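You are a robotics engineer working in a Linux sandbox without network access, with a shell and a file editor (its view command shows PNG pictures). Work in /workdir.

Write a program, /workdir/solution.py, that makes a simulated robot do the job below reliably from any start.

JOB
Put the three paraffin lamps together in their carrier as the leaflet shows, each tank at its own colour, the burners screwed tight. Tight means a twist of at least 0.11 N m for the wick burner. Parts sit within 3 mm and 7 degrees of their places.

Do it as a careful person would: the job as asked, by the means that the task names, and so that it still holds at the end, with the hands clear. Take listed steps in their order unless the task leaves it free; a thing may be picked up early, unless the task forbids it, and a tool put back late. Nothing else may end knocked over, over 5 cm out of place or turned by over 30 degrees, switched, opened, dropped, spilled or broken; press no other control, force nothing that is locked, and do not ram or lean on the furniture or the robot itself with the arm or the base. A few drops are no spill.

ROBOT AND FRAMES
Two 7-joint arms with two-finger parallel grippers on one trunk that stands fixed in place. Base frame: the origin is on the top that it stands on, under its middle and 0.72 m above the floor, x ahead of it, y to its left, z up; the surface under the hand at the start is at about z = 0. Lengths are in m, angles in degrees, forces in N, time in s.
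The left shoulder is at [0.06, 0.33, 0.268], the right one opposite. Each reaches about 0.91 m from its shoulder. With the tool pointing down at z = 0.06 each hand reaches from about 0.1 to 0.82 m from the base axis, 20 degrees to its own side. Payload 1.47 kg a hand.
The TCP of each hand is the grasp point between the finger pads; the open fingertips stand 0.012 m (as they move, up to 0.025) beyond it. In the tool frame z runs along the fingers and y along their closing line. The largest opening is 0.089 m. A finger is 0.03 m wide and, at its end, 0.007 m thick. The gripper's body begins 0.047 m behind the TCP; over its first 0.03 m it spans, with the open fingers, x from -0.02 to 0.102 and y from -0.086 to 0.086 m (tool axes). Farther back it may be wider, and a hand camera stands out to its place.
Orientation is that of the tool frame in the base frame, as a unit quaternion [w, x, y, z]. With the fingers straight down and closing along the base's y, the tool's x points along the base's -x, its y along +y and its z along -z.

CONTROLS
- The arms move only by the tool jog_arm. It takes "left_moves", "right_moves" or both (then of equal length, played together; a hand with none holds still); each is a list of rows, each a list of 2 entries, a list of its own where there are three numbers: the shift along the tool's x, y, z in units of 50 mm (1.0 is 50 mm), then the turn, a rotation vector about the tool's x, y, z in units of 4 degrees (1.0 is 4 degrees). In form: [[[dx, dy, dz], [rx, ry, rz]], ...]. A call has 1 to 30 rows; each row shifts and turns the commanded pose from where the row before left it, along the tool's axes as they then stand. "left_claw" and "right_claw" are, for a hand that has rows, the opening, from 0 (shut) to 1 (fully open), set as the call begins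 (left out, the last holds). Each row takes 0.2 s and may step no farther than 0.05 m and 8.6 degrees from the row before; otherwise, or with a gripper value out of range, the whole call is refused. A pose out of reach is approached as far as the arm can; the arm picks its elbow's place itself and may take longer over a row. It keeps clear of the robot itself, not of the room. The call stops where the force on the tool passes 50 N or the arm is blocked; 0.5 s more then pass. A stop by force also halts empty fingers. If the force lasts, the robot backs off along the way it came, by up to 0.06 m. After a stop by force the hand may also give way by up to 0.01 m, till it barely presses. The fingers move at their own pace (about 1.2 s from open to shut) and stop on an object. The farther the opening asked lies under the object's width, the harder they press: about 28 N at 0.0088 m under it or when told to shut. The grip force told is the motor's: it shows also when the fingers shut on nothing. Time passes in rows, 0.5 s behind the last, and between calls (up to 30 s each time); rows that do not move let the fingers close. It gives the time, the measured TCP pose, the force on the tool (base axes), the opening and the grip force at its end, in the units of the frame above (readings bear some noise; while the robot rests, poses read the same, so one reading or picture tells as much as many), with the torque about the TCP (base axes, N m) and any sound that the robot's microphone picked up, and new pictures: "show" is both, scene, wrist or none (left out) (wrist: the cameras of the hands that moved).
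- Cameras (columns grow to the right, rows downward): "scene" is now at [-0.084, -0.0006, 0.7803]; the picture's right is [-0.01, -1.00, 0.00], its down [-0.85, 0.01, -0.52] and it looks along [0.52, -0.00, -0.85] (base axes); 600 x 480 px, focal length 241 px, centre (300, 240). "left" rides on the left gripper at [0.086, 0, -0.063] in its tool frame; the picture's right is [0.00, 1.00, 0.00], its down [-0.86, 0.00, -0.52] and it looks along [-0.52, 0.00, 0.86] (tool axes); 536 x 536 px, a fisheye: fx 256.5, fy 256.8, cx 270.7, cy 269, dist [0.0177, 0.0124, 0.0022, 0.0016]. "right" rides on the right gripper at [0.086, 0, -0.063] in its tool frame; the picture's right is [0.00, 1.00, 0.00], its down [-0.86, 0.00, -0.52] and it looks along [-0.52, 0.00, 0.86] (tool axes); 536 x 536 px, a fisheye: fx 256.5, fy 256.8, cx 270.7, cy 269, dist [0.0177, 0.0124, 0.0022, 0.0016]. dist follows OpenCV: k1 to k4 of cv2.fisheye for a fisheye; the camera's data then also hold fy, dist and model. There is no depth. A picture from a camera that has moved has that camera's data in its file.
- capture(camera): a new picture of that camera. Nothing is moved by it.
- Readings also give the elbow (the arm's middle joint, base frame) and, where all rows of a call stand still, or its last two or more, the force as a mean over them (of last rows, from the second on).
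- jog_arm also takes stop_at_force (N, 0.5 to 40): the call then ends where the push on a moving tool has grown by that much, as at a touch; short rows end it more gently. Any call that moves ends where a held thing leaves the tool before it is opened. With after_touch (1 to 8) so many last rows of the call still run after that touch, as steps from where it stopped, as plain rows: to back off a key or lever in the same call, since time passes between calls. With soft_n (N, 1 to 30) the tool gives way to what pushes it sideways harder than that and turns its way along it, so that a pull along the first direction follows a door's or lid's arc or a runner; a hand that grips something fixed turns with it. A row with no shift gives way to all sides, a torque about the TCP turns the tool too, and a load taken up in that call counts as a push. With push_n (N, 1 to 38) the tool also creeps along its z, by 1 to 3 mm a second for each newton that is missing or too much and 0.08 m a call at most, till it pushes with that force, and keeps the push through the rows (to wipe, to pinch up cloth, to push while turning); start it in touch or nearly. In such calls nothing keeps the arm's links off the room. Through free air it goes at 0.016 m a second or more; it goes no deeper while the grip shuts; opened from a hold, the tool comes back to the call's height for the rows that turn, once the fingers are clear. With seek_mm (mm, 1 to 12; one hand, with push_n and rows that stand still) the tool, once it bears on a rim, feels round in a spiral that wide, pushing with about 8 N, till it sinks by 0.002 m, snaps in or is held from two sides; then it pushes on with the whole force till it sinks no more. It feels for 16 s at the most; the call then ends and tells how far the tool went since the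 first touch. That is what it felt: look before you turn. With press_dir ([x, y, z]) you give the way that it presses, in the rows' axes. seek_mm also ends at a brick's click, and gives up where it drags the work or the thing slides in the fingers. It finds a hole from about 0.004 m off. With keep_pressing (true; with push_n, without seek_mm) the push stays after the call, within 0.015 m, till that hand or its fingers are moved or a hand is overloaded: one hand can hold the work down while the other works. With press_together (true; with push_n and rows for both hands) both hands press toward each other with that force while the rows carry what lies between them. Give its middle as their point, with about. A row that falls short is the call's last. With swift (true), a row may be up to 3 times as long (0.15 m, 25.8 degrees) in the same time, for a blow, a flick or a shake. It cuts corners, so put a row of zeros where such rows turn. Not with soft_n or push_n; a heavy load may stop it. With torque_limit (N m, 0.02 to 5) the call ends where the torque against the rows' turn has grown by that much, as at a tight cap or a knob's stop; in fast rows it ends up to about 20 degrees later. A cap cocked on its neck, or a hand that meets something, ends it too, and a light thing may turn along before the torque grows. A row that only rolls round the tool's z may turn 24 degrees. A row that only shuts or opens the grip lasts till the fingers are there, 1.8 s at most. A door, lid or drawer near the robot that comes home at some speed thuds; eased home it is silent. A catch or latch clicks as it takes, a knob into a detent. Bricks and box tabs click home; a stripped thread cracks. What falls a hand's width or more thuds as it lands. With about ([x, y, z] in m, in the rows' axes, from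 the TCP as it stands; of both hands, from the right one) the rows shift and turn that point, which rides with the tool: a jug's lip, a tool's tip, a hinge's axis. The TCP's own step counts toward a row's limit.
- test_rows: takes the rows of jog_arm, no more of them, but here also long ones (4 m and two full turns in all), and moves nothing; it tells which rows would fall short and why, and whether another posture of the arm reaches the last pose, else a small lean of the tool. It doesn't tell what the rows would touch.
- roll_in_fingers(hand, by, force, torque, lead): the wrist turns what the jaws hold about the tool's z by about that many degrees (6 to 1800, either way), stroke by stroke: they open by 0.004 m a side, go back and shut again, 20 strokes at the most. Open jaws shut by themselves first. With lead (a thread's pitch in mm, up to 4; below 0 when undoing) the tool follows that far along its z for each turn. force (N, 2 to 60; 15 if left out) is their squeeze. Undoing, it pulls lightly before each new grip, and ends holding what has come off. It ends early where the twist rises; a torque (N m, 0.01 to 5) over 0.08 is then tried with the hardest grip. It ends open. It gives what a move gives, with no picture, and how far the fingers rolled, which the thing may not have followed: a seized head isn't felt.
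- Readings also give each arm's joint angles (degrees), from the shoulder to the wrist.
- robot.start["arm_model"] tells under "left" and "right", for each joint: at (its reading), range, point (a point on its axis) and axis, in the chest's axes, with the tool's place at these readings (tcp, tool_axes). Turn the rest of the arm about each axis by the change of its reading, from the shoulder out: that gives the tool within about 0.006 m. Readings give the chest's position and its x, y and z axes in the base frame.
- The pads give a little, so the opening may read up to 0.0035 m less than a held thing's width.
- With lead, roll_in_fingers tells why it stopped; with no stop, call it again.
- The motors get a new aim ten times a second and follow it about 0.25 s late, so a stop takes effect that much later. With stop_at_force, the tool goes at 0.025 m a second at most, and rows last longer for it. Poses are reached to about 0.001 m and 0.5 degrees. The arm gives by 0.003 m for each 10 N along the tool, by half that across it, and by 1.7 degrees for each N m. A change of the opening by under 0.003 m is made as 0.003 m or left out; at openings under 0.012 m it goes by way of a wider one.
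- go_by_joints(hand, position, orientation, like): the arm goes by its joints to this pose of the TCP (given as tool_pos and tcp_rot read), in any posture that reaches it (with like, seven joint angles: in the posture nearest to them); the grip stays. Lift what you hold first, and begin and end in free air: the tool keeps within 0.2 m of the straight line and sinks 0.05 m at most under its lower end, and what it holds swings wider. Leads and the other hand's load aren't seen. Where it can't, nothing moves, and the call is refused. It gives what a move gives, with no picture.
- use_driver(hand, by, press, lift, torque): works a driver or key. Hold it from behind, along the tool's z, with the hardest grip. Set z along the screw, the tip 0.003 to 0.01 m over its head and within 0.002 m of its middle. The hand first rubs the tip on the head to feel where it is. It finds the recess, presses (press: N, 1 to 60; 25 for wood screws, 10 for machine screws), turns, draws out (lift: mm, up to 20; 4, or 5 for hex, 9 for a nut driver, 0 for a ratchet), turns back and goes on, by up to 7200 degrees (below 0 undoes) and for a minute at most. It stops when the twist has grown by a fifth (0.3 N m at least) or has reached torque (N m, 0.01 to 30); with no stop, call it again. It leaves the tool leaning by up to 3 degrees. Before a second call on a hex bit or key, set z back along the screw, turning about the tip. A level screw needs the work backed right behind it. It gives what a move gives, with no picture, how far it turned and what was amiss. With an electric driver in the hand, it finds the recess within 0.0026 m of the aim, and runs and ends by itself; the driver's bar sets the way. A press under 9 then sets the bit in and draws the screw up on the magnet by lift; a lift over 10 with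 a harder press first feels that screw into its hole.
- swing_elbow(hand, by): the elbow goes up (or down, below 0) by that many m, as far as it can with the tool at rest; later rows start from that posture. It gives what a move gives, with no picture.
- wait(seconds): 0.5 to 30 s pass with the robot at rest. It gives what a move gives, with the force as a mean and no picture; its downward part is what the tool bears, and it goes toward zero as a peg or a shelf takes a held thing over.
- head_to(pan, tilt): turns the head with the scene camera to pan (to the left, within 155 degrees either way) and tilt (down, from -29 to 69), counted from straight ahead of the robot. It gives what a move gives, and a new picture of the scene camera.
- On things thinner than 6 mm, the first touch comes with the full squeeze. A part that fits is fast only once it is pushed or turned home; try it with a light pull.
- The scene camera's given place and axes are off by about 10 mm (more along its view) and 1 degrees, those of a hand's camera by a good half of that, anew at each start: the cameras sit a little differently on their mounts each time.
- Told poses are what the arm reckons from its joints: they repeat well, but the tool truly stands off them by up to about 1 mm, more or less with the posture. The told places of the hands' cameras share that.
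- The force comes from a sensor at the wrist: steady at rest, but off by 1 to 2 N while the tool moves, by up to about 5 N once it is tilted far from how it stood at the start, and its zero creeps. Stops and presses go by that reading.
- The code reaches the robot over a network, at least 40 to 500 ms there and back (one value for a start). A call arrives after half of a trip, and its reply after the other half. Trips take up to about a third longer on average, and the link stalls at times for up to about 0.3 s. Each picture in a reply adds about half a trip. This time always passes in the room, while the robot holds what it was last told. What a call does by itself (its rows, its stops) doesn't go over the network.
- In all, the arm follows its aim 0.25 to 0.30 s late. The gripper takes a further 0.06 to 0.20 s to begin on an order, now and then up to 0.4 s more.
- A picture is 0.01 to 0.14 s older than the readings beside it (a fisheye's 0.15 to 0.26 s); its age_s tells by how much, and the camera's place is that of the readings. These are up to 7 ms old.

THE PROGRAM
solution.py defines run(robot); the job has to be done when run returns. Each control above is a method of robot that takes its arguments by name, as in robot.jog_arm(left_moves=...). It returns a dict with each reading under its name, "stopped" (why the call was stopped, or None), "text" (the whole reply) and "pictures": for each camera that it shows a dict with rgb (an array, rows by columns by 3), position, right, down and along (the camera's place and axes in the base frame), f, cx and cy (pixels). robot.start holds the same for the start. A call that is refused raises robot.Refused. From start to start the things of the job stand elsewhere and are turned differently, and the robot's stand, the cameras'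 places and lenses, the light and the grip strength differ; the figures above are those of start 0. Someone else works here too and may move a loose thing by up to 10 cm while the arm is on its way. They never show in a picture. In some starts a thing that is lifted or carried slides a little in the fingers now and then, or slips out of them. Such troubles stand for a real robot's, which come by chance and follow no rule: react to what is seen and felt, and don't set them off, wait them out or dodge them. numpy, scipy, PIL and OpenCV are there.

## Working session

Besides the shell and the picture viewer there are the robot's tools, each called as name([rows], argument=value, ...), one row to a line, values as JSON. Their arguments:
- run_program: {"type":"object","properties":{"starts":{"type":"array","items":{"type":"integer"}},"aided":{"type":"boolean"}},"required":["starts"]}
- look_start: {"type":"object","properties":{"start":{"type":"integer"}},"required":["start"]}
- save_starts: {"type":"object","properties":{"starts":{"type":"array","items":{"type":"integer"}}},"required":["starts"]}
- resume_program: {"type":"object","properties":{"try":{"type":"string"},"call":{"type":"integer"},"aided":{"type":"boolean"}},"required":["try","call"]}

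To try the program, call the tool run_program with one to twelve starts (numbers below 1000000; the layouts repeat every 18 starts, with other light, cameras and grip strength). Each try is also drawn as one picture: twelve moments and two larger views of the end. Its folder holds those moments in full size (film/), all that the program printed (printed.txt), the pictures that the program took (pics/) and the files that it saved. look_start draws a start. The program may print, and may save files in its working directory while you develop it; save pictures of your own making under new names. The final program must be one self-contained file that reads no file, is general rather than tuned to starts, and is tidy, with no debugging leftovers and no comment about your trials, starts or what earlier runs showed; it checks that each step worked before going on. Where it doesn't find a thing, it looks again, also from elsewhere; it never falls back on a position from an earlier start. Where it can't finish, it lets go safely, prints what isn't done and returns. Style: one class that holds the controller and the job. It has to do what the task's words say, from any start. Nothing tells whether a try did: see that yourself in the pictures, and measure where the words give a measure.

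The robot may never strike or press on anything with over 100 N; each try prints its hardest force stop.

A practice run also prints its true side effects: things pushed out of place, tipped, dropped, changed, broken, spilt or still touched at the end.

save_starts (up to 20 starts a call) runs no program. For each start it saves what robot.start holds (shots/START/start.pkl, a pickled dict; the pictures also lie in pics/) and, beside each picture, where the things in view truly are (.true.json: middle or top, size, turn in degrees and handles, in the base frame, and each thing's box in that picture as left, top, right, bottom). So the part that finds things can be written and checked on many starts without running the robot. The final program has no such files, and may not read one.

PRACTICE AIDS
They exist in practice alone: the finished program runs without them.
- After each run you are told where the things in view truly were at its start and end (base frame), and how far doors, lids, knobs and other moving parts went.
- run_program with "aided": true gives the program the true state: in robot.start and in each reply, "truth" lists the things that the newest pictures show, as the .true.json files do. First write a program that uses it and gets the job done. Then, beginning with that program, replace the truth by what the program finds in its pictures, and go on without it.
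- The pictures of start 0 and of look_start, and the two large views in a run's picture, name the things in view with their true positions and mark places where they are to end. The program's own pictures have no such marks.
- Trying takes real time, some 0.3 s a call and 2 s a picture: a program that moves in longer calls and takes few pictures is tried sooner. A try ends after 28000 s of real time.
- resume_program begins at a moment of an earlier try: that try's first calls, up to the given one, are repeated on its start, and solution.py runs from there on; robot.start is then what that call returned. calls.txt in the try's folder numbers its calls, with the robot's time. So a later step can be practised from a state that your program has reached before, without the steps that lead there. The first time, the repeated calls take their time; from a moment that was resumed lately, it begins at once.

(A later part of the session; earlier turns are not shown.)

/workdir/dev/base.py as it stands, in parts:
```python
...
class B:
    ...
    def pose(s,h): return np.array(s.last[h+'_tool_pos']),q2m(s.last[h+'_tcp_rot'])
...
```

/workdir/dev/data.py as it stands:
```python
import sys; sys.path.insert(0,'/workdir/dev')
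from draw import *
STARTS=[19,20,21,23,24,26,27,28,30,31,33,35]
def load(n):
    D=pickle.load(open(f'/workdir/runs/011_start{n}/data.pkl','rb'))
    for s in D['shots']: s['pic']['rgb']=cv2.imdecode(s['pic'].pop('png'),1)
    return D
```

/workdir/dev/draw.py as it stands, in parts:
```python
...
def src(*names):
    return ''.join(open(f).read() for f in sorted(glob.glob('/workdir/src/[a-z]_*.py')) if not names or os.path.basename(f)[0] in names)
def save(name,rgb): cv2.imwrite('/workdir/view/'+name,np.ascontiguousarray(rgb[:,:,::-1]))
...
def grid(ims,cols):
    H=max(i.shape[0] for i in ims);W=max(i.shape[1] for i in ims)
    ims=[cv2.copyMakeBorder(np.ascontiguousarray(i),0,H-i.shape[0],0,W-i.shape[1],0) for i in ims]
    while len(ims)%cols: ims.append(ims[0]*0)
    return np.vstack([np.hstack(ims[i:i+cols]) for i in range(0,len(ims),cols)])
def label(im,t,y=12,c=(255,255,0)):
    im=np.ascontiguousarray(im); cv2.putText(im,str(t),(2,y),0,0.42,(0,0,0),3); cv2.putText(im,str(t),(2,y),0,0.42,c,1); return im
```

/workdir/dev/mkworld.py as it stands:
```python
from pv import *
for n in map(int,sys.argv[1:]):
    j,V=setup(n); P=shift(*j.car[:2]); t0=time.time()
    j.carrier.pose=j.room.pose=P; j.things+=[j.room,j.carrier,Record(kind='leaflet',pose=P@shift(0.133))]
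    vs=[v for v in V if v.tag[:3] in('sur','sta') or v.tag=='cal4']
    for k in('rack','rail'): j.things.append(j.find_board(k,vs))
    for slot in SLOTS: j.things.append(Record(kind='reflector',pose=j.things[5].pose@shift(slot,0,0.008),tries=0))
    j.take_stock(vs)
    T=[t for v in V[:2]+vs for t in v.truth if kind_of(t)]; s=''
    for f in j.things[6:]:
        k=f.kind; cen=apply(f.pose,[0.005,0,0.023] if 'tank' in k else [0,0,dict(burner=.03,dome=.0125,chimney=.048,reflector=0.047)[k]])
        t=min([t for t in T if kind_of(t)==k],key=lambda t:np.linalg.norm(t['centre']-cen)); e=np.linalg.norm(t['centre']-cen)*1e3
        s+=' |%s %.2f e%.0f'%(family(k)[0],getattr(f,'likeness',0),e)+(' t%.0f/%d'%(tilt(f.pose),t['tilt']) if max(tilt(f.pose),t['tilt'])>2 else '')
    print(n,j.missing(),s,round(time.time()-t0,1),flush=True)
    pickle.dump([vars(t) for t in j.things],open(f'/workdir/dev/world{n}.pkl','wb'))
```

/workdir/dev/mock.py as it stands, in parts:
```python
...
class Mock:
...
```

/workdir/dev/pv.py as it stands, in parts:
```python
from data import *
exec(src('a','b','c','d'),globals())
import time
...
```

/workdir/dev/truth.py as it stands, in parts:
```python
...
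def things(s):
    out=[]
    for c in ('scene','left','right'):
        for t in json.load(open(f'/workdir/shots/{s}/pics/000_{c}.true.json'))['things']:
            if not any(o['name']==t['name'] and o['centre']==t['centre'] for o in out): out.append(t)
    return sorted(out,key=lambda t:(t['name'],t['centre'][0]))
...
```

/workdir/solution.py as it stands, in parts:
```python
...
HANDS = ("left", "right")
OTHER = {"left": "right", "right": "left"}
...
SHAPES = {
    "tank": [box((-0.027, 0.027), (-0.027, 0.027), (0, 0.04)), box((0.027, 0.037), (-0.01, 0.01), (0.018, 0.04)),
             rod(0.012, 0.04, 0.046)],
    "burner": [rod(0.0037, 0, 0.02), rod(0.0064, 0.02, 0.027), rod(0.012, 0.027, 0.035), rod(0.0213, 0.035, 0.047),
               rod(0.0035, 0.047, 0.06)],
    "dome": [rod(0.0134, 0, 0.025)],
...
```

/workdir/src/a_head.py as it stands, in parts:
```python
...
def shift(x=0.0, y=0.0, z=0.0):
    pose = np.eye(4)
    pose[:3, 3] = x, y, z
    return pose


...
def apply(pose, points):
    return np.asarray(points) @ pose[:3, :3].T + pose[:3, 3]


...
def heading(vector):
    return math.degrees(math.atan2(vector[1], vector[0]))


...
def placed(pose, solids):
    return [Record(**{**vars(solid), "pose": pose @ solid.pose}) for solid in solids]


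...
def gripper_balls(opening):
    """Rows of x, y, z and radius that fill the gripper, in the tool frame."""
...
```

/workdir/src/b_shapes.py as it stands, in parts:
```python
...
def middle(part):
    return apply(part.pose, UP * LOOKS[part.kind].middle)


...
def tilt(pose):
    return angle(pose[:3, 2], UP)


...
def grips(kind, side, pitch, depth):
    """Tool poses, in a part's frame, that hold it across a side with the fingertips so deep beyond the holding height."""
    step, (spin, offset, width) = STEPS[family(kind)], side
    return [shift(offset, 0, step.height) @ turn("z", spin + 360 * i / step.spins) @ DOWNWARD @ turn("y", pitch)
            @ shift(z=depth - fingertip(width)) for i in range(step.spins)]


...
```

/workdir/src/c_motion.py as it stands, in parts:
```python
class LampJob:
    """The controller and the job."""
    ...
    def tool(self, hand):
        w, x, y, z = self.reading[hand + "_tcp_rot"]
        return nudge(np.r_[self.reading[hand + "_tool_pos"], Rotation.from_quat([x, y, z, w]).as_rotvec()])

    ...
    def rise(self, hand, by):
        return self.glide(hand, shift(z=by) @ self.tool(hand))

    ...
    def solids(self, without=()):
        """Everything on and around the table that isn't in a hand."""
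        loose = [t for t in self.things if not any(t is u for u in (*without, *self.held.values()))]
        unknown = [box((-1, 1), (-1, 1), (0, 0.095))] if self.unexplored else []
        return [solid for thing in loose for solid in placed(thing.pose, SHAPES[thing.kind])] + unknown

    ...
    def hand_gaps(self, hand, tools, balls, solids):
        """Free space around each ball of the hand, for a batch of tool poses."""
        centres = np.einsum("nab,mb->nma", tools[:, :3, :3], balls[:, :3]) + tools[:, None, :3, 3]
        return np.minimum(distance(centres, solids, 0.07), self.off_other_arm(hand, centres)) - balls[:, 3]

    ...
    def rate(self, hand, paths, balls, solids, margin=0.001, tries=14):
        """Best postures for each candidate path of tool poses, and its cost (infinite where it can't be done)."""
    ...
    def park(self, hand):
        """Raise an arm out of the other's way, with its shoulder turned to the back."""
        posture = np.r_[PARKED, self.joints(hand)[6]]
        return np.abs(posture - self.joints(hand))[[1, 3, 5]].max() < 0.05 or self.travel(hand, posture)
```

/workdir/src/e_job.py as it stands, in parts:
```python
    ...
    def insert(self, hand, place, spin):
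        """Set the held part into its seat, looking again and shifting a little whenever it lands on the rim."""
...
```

```bash
cd /workdir; export OMP_NUM_THREADS=1 OPENBLAS_NUM_THREADS=1; sed -i "s/exec(src('a','b','c','d'),globals())/exec(src(),globals())/" dev/pv.py; wc -l src/*; (python dev/mkworld.py 19 20 21 23 24 26 > /tmp/a1.txt 2>&1 & python dev/mkworld.py 27 28 30 31 33 35 > /tmp/a2.txt 2>&1; wait); cat /tmp/a1.txt /tmp/a2.txt; (python dev/tplan.py 19 20 21 23 24 26 > /tmp/a1.txt 2>&1 & python dev/tplan.py 27 28 30 31 33 35 > /tmp/a2.txt 2>&1; wait); cat /tmp/a1.txt /tmp/a2.txt
```

```text
  136 src/a_head.py
  245 src/b_shapes.py
  288 src/c_motion.py
  208 src/d_vision.py
  407 src/e_job.py
 1284 total
19 {}  |r 0.00 e3 |r 0.00 e3 |r 0.00 e3 |t 0.87 e1 |t 0.83 e2 t10/11 |t 0.85 e2 |b 0.65 e2 |b 0.58 e2 t73/74 |b 0.49 e0 t64/62 |d 0.78 e2 |d 0.75 e2 |d 0.66 e1 |c 0.81 e2 |c 0.81 e2 |c 0.81 e1 11.1
20 {}  |r 0.00 e2 |r 0.00 e2 |r 0.00 e2 |t 0.89 e2 |t 0.80 e2 |t 0.86 e3 |b 0.75 e1 t61/62 |b 0.71 e2 |b 0.56 e2 t60/62 |d 0.84 e1 |d 0.83 e2 |d 0.78 e1 |c 0.82 e0 |c 0.79 e1 |c 0.67 e0 11.3
21 {}  |r 0.00 e2 |r 0.00 e2 |r 0.00 e2 |t 0.89 e1 t7/9 |t 0.80 e1 t14/15 |t 0.86 e1 t11/12 |b 0.68 e2 |b 0.67 e2 |b 0.61 e1 t63/62 |d 0.84 e2 |d 0.79 e1 |d 0.73 e1 |c 0.84 e1 |c 0.78 e2 |c 0.73 e3 10.9
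23 {}  |r 0.00 e2 |r 0.00 e2 |r 0.00 e2 |t 0.87 e1 |t 0.82 e1 |t 0.84 e0 |b 0.72 e2 t7/0 |b 0.63 e1 t73/74 |b 0.61 e0 |d 0.83 e1 |d 0.78 e2 |d 0.72 e1 |c 0.85 e1 |c 0.83 e0 |c 0.77 e0 10.9
24 {}  |r 0.00 e2 |r 0.00 e2 |r 0.00 e2 |t 0.88 e3 |t 0.81 e4 t9/11 |t 0.86 e1 |b 0.75 e0 t65/62 |b 0.71 e3 |b 0.64 e1 |d 0.84 e2 |d 0.81 e2 |d 0.73 e1 |c 0.86 e2 |c 0.82 e1 |c 0.57 e2 10.1
26 {}  |r 0.00 e2 |r 0.00 e2 |r 0.00 e2 |t 0.89 e2 |t 0.83 e4 t7/10 |t 0.89 e1 |b 0.71 e2 |b 0.58 e2 t64/62 |b 0.55 e1 t63/62 |d 0.86 e2 |d 0.82 e1 |d 0.71 e2 |c 0.78 e1 |c 0.57 e1 |c 0.54 e1 10.9
27 {}  |r 0.00 e1 |r 0.00 e1 |r 0.00 e1 |t 0.88 e2 |t 0.86 e2 t11/12 |t 0.84 e1 |b 0.73 e1 t62/62 |b 0.70 e3 |b 0.65 e0 t74/75 |d 0.76 e1 |d 0.73 e2 |d 0.72 e2 |c 0.86 e1 |c 0.78 e1 |c 0.47 e2 11.1
28 {}  |r 0.00 e1 |r 0.00 e1 |r 0.00 e1 |t 0.83 e6 |t 0.80 e5 t5/0 |t 0.77 e2 t10/11 |b 0.70 e5 t60/62 |b 0.65 e2 |b 0.49 e3 t71/83 |d 0.80 e2 |d 0.78 e1 |d 0.71 e1 |c 0.82 e1 |c 0.75 e2 |c 0.74 e3 11.9
30 {}  |r 0.00 e2 |r 0.00 e2 |r 0.00 e2 |t 0.81 e2 |t 0.80 e3 t7/10 |t 0.73 e1 |b 0.71 e2 t62/62 |b 0.39 e1 t63/62 |b 0.38 e3 t63/62 |d 0.83 e1 |d 0.80 e2 |d 0.77 e1 |c 0.83 e1 |c 0.74 e3 |c 0.67 e1 11.2
31 {}  |r 0.00 e1 |r 0.00 e1 |r 0.00 e1 |t 0.91 e2 |t 0.83 e1 |t 0.79 e2 t12/12 |b 0.67 e2 |b 0.64 e2 t75/75 |b 0.63 e3 t72/75 |d 0.82 e0 t25/25 |d 0.81 e1 t23/22 |d 0.64 e1 |c 0.83 e1 |c 0.82 e1 |c 0.67 e4 t100/98 11.7
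33 {}  |r 0.00 e2 |r 0.00 e2 |r 0.00 e2 |t 0.86 e2 |t 0.81 e1 |t 0.83 e2 |b 0.68 e2 |b 0.66 e2 |b 0.57 e1 t60/62 |d 0.80 e3 |d 0.79 e1 |d 0.75 e1 |c 0.82 e1 |c 0.79 e1 |c 0.62 e0 11.6
35 {}  |r 0.00 e2 |r 0.00 e2 |r 0.00 e2 |t 0.79 e1 t15/16 |t 0.85 e5 t6/8 |t 0.78 e3 t8/8 |b 0.69 e1 |b 0.67 e3 t62/62 |b 0.67 e2 |d 0.74 e1 |d 0.72 e1 |d 0.71 e3 |c 0.83 e2 |c 0.67 e3 t100/98 |c 0.60 e2 12.1
Giving up: a dome can't be put in
Not done: dome of the blue lamp, reflector of the red lamp, reflector of the green lamp, reflector of the blue lamp, chimney of the red lamp, chimney of the green lamp, chimney of the blue lamp
19  | t l t0 p-10 c7.8 | t l t9 p0 c2.8 | t l t0 p0 c5.0 | b l t0 p0 c4.7 | b l t72 p-20 c12.3 | b r t0 p0 c2.4 | b l t64 p0 c3.5 | d r t0 p-10 c4.4 STAND | d r t0 p-30 c7.1 STAND | d r t0 p-20 c6.1 STAND | d r t0 p-30 c6.0 STAND | d r t0 p10 c4.8 STAND | d r t0 p-20 c5.8 STAND | d l t0 p0 c10.7 | d r t0 p0 c7.1 | d r t0 p-20 c5.9 STAND | d r t0 p-20 c5.9 STAND | d r t0 p-20 c5.9 STAND | d r t0 p-20 c5.9 STAND | d r t0 p-20 c5.9 STAND | d r t0 p-20 c5.9 STAND 
    calls 330 travels 82 looks 85 sep 17 cpu 71
Giving up: a burner can't be put in
Not done: burner of the red lamp, dome of the red lamp, dome of the green lamp, dome of the blue lamp, reflector of the red lamp, reflector of the green lamp, reflector of the blue lamp, chimney of the red lamp, chimney of the green lamp, chimney of the blue lamp
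20  | t l t0 p0 c5.8 | t l t0 p0 c3.1 | t l t0 p0 c5.2 | b l t0 p0 c5.3 NOPLAN(burner) | b l t61 p-40 c11.8 | b r t0 p0 c2.3 NOPLAN(burner) NOPLAN(burner) NOPLAN(burner) NOPLAN(burner) NOPLAN(burner) NOPLAN(burner) NOPLAN(burner) NOPLAN(burner) NOPLAN(burner) NOPLAN(burner) 
    calls 82 travels 21 looks 23 sep 47 cpu 17
Giving up: a burner can't be put in
Not done: burner of the red lamp, dome of the red lamp, dome of the green lamp, dome of the blue lamp, reflector of the red lamp, reflector of the green lamp, reflector of the blue lamp, chimney of the red lamp, chimney of the green lamp, chimney of the blue lamp
21  | t l t10 p0 c5.4 | t l t13 p0 c3.5 | t l t7 p0 c6.3 | b l t0 p0 c6.5 | b l t0 p0 c2.9 NOPLAN(burner) NOPLAN(burner) NOPLAN(burner) NOPLAN(burner) NOPLAN(burner) NOPLAN(burner) NOPLAN(burner) NOPLAN(burner) NOPLAN(burner) NOPLAN(burner) NOPLAN(burner) NOPLAN(burner) 
    calls 69 travels 17 looks 20 sep 44 cpu 17
The three lamps are put together.
23  | t l t0 p0 c7.1 | t l t0 p0 c3.1 | t l t0 p0 c6.5 | b l t0 p0 c2.7 | b l t6 p-20 c9.4 | b l t0 p0 c2.3 | b l t73 p30 c10.9 | b l t0 p0 c3.8 | d r t0 p0 c4.9 | d l t0 p0 c4.6 | d r t0 p0 c4.6 | r l t0 p0 c4.2 | r r t0 p0 c4.0 | r r t0 p0 c2.7 | c r t0 p0 c3.5 | c r t0 p0 c2.4 | c r t0 p-10 c5.3 
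    calls 226 travels 57 looks 67 sep 38 cpu 14
The three lamps are put together.
24  | t r t0 p0 c7.4 | t l t9 p0 c2.7 | t l t0 p0 c5.7 | b l t0 p0 c7.0 | b l t0 p0 c2.8 | b l t64 p-20 c9.5 | b l t0 p0 c2.2 | d r t0 p0 c4.6 | d r t0 p0 c5.0 | d r t0 p-20 c5.6 STAND NOROUTE | d r t0 p0 c5.5 | r r t0 p0 c4.4 | r r t0 p0 c2.9 | r r t0 p0 c2.8 | c r t0 p0 c2.9 | c r t0 p0 c2.8 | c r t0 p-10 c4.5 
    calls 237 travels 57 looks 67 sep 39 cpu 25
Giving up: a burner can't be put in
Not done: burner of the red lamp, dome of the red lamp, dome of the green lamp, dome of the blue lamp, reflector of the red lamp, reflector of the green lamp, reflector of the blue lamp, chimney of the red lamp, chimney of the green lamp, chimney of the blue lamp
26  | t r t0 p10 c9.9 | t l t7 p0 c3.1 | t l t0 p0 c6.1 | b l t0 p0 c2.8 | b l t63 p-30 c9.5 | b r t0 p0 c2.4 NOPLAN(burner) NOPLAN(burner) NOPLAN(burner) NOPLAN(burner) NOPLAN(burner) NOPLAN(burner) NOPLAN(burner) NOPLAN(burner) NOPLAN(burner) NOPLAN(burner) NOPLAN(burner) 
    calls 82 travels 22 looks 23 sep 45 cpu 16
The three lamps are put together.
27  | t l t0 p-10 c8.5 | t l t10 p0 c2.9 | t l t0 p0 c5.1 | b l t0 p0 c4.6 | b l t62 p-10 c8.8 | b l t0 p0 c2.2 | b l t74 p-20 c11.4 | b l t0 p0 c2.3 | d l t0 p0 c4.3 | d r t0 p0 c4.4 | d r t0 p-20 c9.2 STAND | d l t0 p0 c4.3 | r r t0 p0 c4.1 | r r t0 p0 c2.8 | r r t0 p0 c2.6 | c r t0 p0 c2.5 | c r t0 p0 c2.6 | c r t0 p0 c2.7 
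    calls 232 travels 58 looks 70 sep 38 cpu 14
The three lamps are put together.
28  | t l t10 p0 c6.0 | t l t4 p0 c3.3 | t l t0 p0 c5.1 | b l t0 p0 c5.1 | b l t70 p-20 c9.2 | b r t0 p0 c2.3 | b l t59 p0 c5.2 | d r t0 p0 c4.5 | d r t0 p-10 c5.8 STAND | d r t0 p0 c5.0 | d r t0 p0 c4.4 | r r t0 p0 c2.9 | r r t0 p0 c2.9 | r r t0 p0 c4.9 | c r t0 p0 c2.8 | c r t0 p0 c2.4 | c r t0 p10 c5.8 
    calls 223 travels 56 looks 67 sep 38 cpu 14
The three lamps are put together.
30  | t l t0 p0 c6.8 | t l t7 p0 c3.1 | t l t0 p0 c6.5 | b l t62 p0 c3.5 | b l t63 p0 c3.9 | b l t62 p-40 c11.9 | b l t0 p0 c4.1 | d r t0 p0 c5.2 | d r t0 p0 c5.0 | d r t0 p-30 c7.1 STAND | d r t0 p30 c6.9 STAND | d r t0 p20 c7.7 STAND | d r t0 p20 c6.5 STAND | d r t0 p20 c5.9 STAND | d r t0 p20 c5.6 STAND | d r t0 p20 c5.4 STAND | d r t0 p10 c6.2 STAND | d r t0 p10 c5.6 STAND | d r t0 p10 c4.9 STAND | d r t0 p10 c4.6 STAND | d r t0 p0 c7.3 | r l t0 p0 c4.2 | r r t0 p0 c4.1 | r r t0 p0 c2.7 | c r t0 p0 c3.6 | c l t0 p-20 c5.6 | c r t0 p0 c2.7 
    calls 441 travels 100 looks 109 sep 37 cpu 64
Giving up: a chimney can't be put in
Not done: chimney of the blue lamp
31  | t l t11 p0 c7.7 | t l t0 p0 c3.3 | t l t0 p0 c6.5 | b l t0 p-10 c8.4 | b r t0 p0 c2.2 | b l t71 p-10 c8.3 | b r t0 p0 c2.2 | b l t74 p-30 c11.5 | b l t0 p0 c3.8 | d r t25 p0 c5.0 | d r t0 p0 c4.3 | d r t23 p-10 c5.4 STAND | d r t0 p0 c4.5 | r l t0 p0 c4.2 | r r t0 p0 c4.1 | r r t0 p0 c2.7 | c r t0 p0 c3.6 | c r t0 p0 c3.0 NOPLAN(chimney) NOPLAN(chimney) NOPLAN(chimney) NOPLAN(chimney) NOPLAN(chimney) NOPLAN(chimney) NOPLAN(chimney) NOPLAN(chimney) NOPLAN(chimney) NOPLAN(chimney) NOPLAN(chimney) NOPLAN(chimney) 
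    calls 249 travels 62 looks 70 sep 30 cpu 27
The three lamps are put together.
33  | t r t0 p0 c3.2 STAND | t l t0 p0 c3.4 | t l t0 p0 c6.8 | t l t0 p10 c12.7 | b l t0 p0 c3.3 | b l t0 p0 c2.9 | b l t60 p-50 c14.0 | b l t0 p0 c2.2 | d r t0 p0 c4.6 | d r t0 p0 c5.5 | d r t0 p0 c8.0 | r r t0 p0 c3.0 | r r t0 p0 c3.0 | r r t0 p0 c3.3 | c r t0 p0 c2.6 | c r t0 p0 c2.9 | c r t0 p0 c4.8 
    calls 238 travels 56 looks 68 sep 40 cpu 12
Giving up: a burner can't be put in
Not done: burner of the red lamp, dome of the red lamp, dome of the green lamp, dome of the blue lamp, reflector of the red lamp, reflector of the green lamp, reflector of the blue lamp, chimney of the red lamp, chimney of the green lamp, chimney of the blue lamp
35  | t l t7 p0 c7.9 | t l t5 p0 c2.9 | t l t14 p0 c4.8 | b l t0 p0 c2.9 | b l t0 p0 c2.6 NOPLAN(burner) NOPLAN(burner) NOPLAN(burner) NOPLAN(burner) NOPLAN(burner) NOPLAN(burner) NOPLAN(burner) NOPLAN(burner) NOPLAN(burner) NOPLAN(burner) NOPLAN(burner) NOPLAN(burner) 
    calls 66 travels 18 looks 21 sep 50 cpu 16
```

```bash
cd /workdir; export OMP_NUM_THREADS=1 OPENBLAS_NUM_THREADS=1; cat > dev/dplan.py <<'E'
import sys; sys.path.insert(0,'/workdir/dev')
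from draw import *
exec(src(),globals())
from mock import Mock
def world(n):
    m=Mock(n%18); j=LampJob(m); m.job=j
    j.things=[Record(**d) for d in pickle.load(open(f'/workdir/dev/world{n}.pkl','rb'))]; j.room,j.carrier=j.things[1:3]; j.unexplored=False
    for h in HANDS: j.rise(h,max(0,0.33-j.tool(h)[2,3]))
    return j
def plan_img(j,c,r=0.2,px=420):
    im=np.full((px,px,3),255,np.uint8); f=lambda P:np.c_[px/2-(P[:,1]-c[1])/r*px/2,px/2-(P[:,0]-c[0])/r*px/2].round().astype(np.int32)
    for t in j.things:
        if t.kind=='room': continue
        for s in placed(t.pose,SHAPES[t.kind]):
            cv2.polylines(im,[cv2.convexHull(f(apply(s.pose,s.corners)))],True,(200,0,0) if t.kind in LOOKS else (0,0,0),1)
    return im
if __name__=='__main__':
  ims=[]
  for n,kind in((20,'burner'),(21,'burner'),(26,'burner'),(35,'burner'),(31,'chimney'),(33,'burner')):
    j=world(n); hand='left' if kind=='burner' else 'right'; j.park(OTHER[hand])
    j.things=[t for t in j.things if 'tank' not in t.kind and not(t.kind==kind and tilt(t.pose)<10)]
    for part in [t for t in j.things if t.kind==kind]:
        st=STEPS[kind]; side=st.sides[0]; s=''
        for pitch in range(-90,91,10):
            G=[g for d in(0.008,0.002) for g in grips(kind,side,pitch,d)]; tools=[part.pose@g for g in G]
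            paths=np.array([[t@shift(z=-HOVER),t@shift(z=-0.02),t,shift(z=0.05)@t] for t in tools]); balls=np.vstack([gripper_balls(side[2]+SPARE),gripper_balls(side[2])]); so=j.solids([part])
            g=j.hand_gaps(hand,paths.reshape(-1,4,4),balls,so).reshape(len(G),-1).min(1); _,c=j.rate(hand,paths,balls,so)
            s+=' %d:%.0f/%d/%d'%(pitch,g.max()*1e3,(g>0.001).sum(),np.isfinite(c).sum())
        print(n,middle(part).round(3),'tilt',round(tilt(part.pose)),'dir',round(heading(part.pose[:3,2])),s)
    ims.append(label(plan_img(j,middle(part)),n))
  save('a.png',grid(ims,3))
E
python dev/dplan.py
```

```text
20 [0.513 0.382 0.02 ] tilt 61 dir -30  -90:5/3/3 -80:7/5/5 -70:11/6/6 -60:13/6/5 -50:14/5/5 -40:10/4/2 -30:5/3/1 -20:3/1/1 -10:1/0/0 0:2/1/0 10:2/1/0 20:3/1/1 30:5/3/1 40:10/4/2 50:14/5/5 60:13/6/6 70:11/6/6 80:7/6/6 90:5/3/3
20 [0.397 0.395 0.027] tilt 60 dir -36  -90:4/1/1 -80:4/1/1 -70:2/1/1 -60:0/0/0 -50:1/0/0 -40:-1/0/0 -30:-3/0/0 -20:-5/0/0 -10:-9/0/0 0:-35/0/0 10:-14/0/0 20:-5/0/0 30:-3/0/0 40:-1/0/0 50:1/0/0 60:0/0/0 70:2/1/1 80:4/1/1 90:4/1/1
21 [0.49  0.392 0.021] tilt 63 dir -101  -90:7/3/3 -80:8/4/4 -70:10/4/4 -60:0/0/0 -50:-5/0/0 -40:-12/0/0 -30:-28/0/0 -20:-45/0/0 -10:-53/0/0 0:-56/0/0 10:-46/0/0 20:-45/0/0 30:-39/0/0 40:-45/0/0 50:-34/0/0 60:-17/0/0 70:-10/0/0 80:-6/0/0 90:5/2/2
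26 [0.184 0.301 0.027] tilt 64 dir 88  -90:12/3/1 -80:13/3/1 -70:8/4/2 -60:9/2/0 -50:7/2/0 -40:5/1/0 -30:3/3/0 -20:7/4/0 -10:7/4/0 0:6/4/0 10:2/1/0 20:7/4/0 30:3/3/0 40:5/1/0 50:7/2/0 60:9/2/0 70:8/4/2 80:13/3/1 90:12/3/1
26 [0.322 0.128 0.021] tilt 63 dir -147  -90:-1/0/0 -80:8/4/4 -70:11/4/4 -60:12/7/7 -50:10/7/7 -40:8/4/4 -30:5/3/3 -20:3/1/0 -10:-2/0/0 0:-12/0/0 10:-15/0/0 20:-13/0/0 30:0/0/0 40:8/4/4 50:10/7/7 60:12/7/7 70:11/6/6 80:11/6/6 90:12/4/2
35 [0.233 0.295 0.031] tilt 62 dir -150  -90:8/2/2 -80:6/3/1 -70:4/2/0 -60:6/2/0 -50:1/1/0 -40:0/0/0 -30:-5/0/0 -20:-5/0/0 -10:-1/0/0 0:2/1/0 10:1/1/0 20:-3/0/0 30:-6/0/0 40:0/0/0 50:1/1/0 60:2/2/0 70:4/2/0 80:6/3/0 90:8/2/2
31 [ 0.53  -0.215  0.025] tilt 100 dir 5  -90:13/4/3 -80:11/4/4 -70:9/4/4 -60:7/2/0 -50:5/2/0 -40:4/1/0 -30:0/0/0 -20:-22/0/0 -10:-44/0/0 0:-74/0/0 10:-68/0/0 20:-54/0/0 30:-44/0/0 40:-34/0/0 50:-16/0/0 60:7/2/0 70:9/4/4 80:11/4/4 90:13/4/3
33 [0.355 0.139 0.029] tilt 60 dir 6  -90:-4/0/0 -80:-2/0/0 -70:0/0/0 -60:2/1/1 -50:3/1/1 -40:1/0/0 -30:-1/0/0 -20:-3/0/0 -10:-5/0/0 0:-6/0/0 10:-5/0/0 20:-3/0/0 30:-1/0/0 40:1/0/0 50:3/1/1 60:2/1/1 70:0/0/0 80:-2/0/0 90:-4/0/0
```

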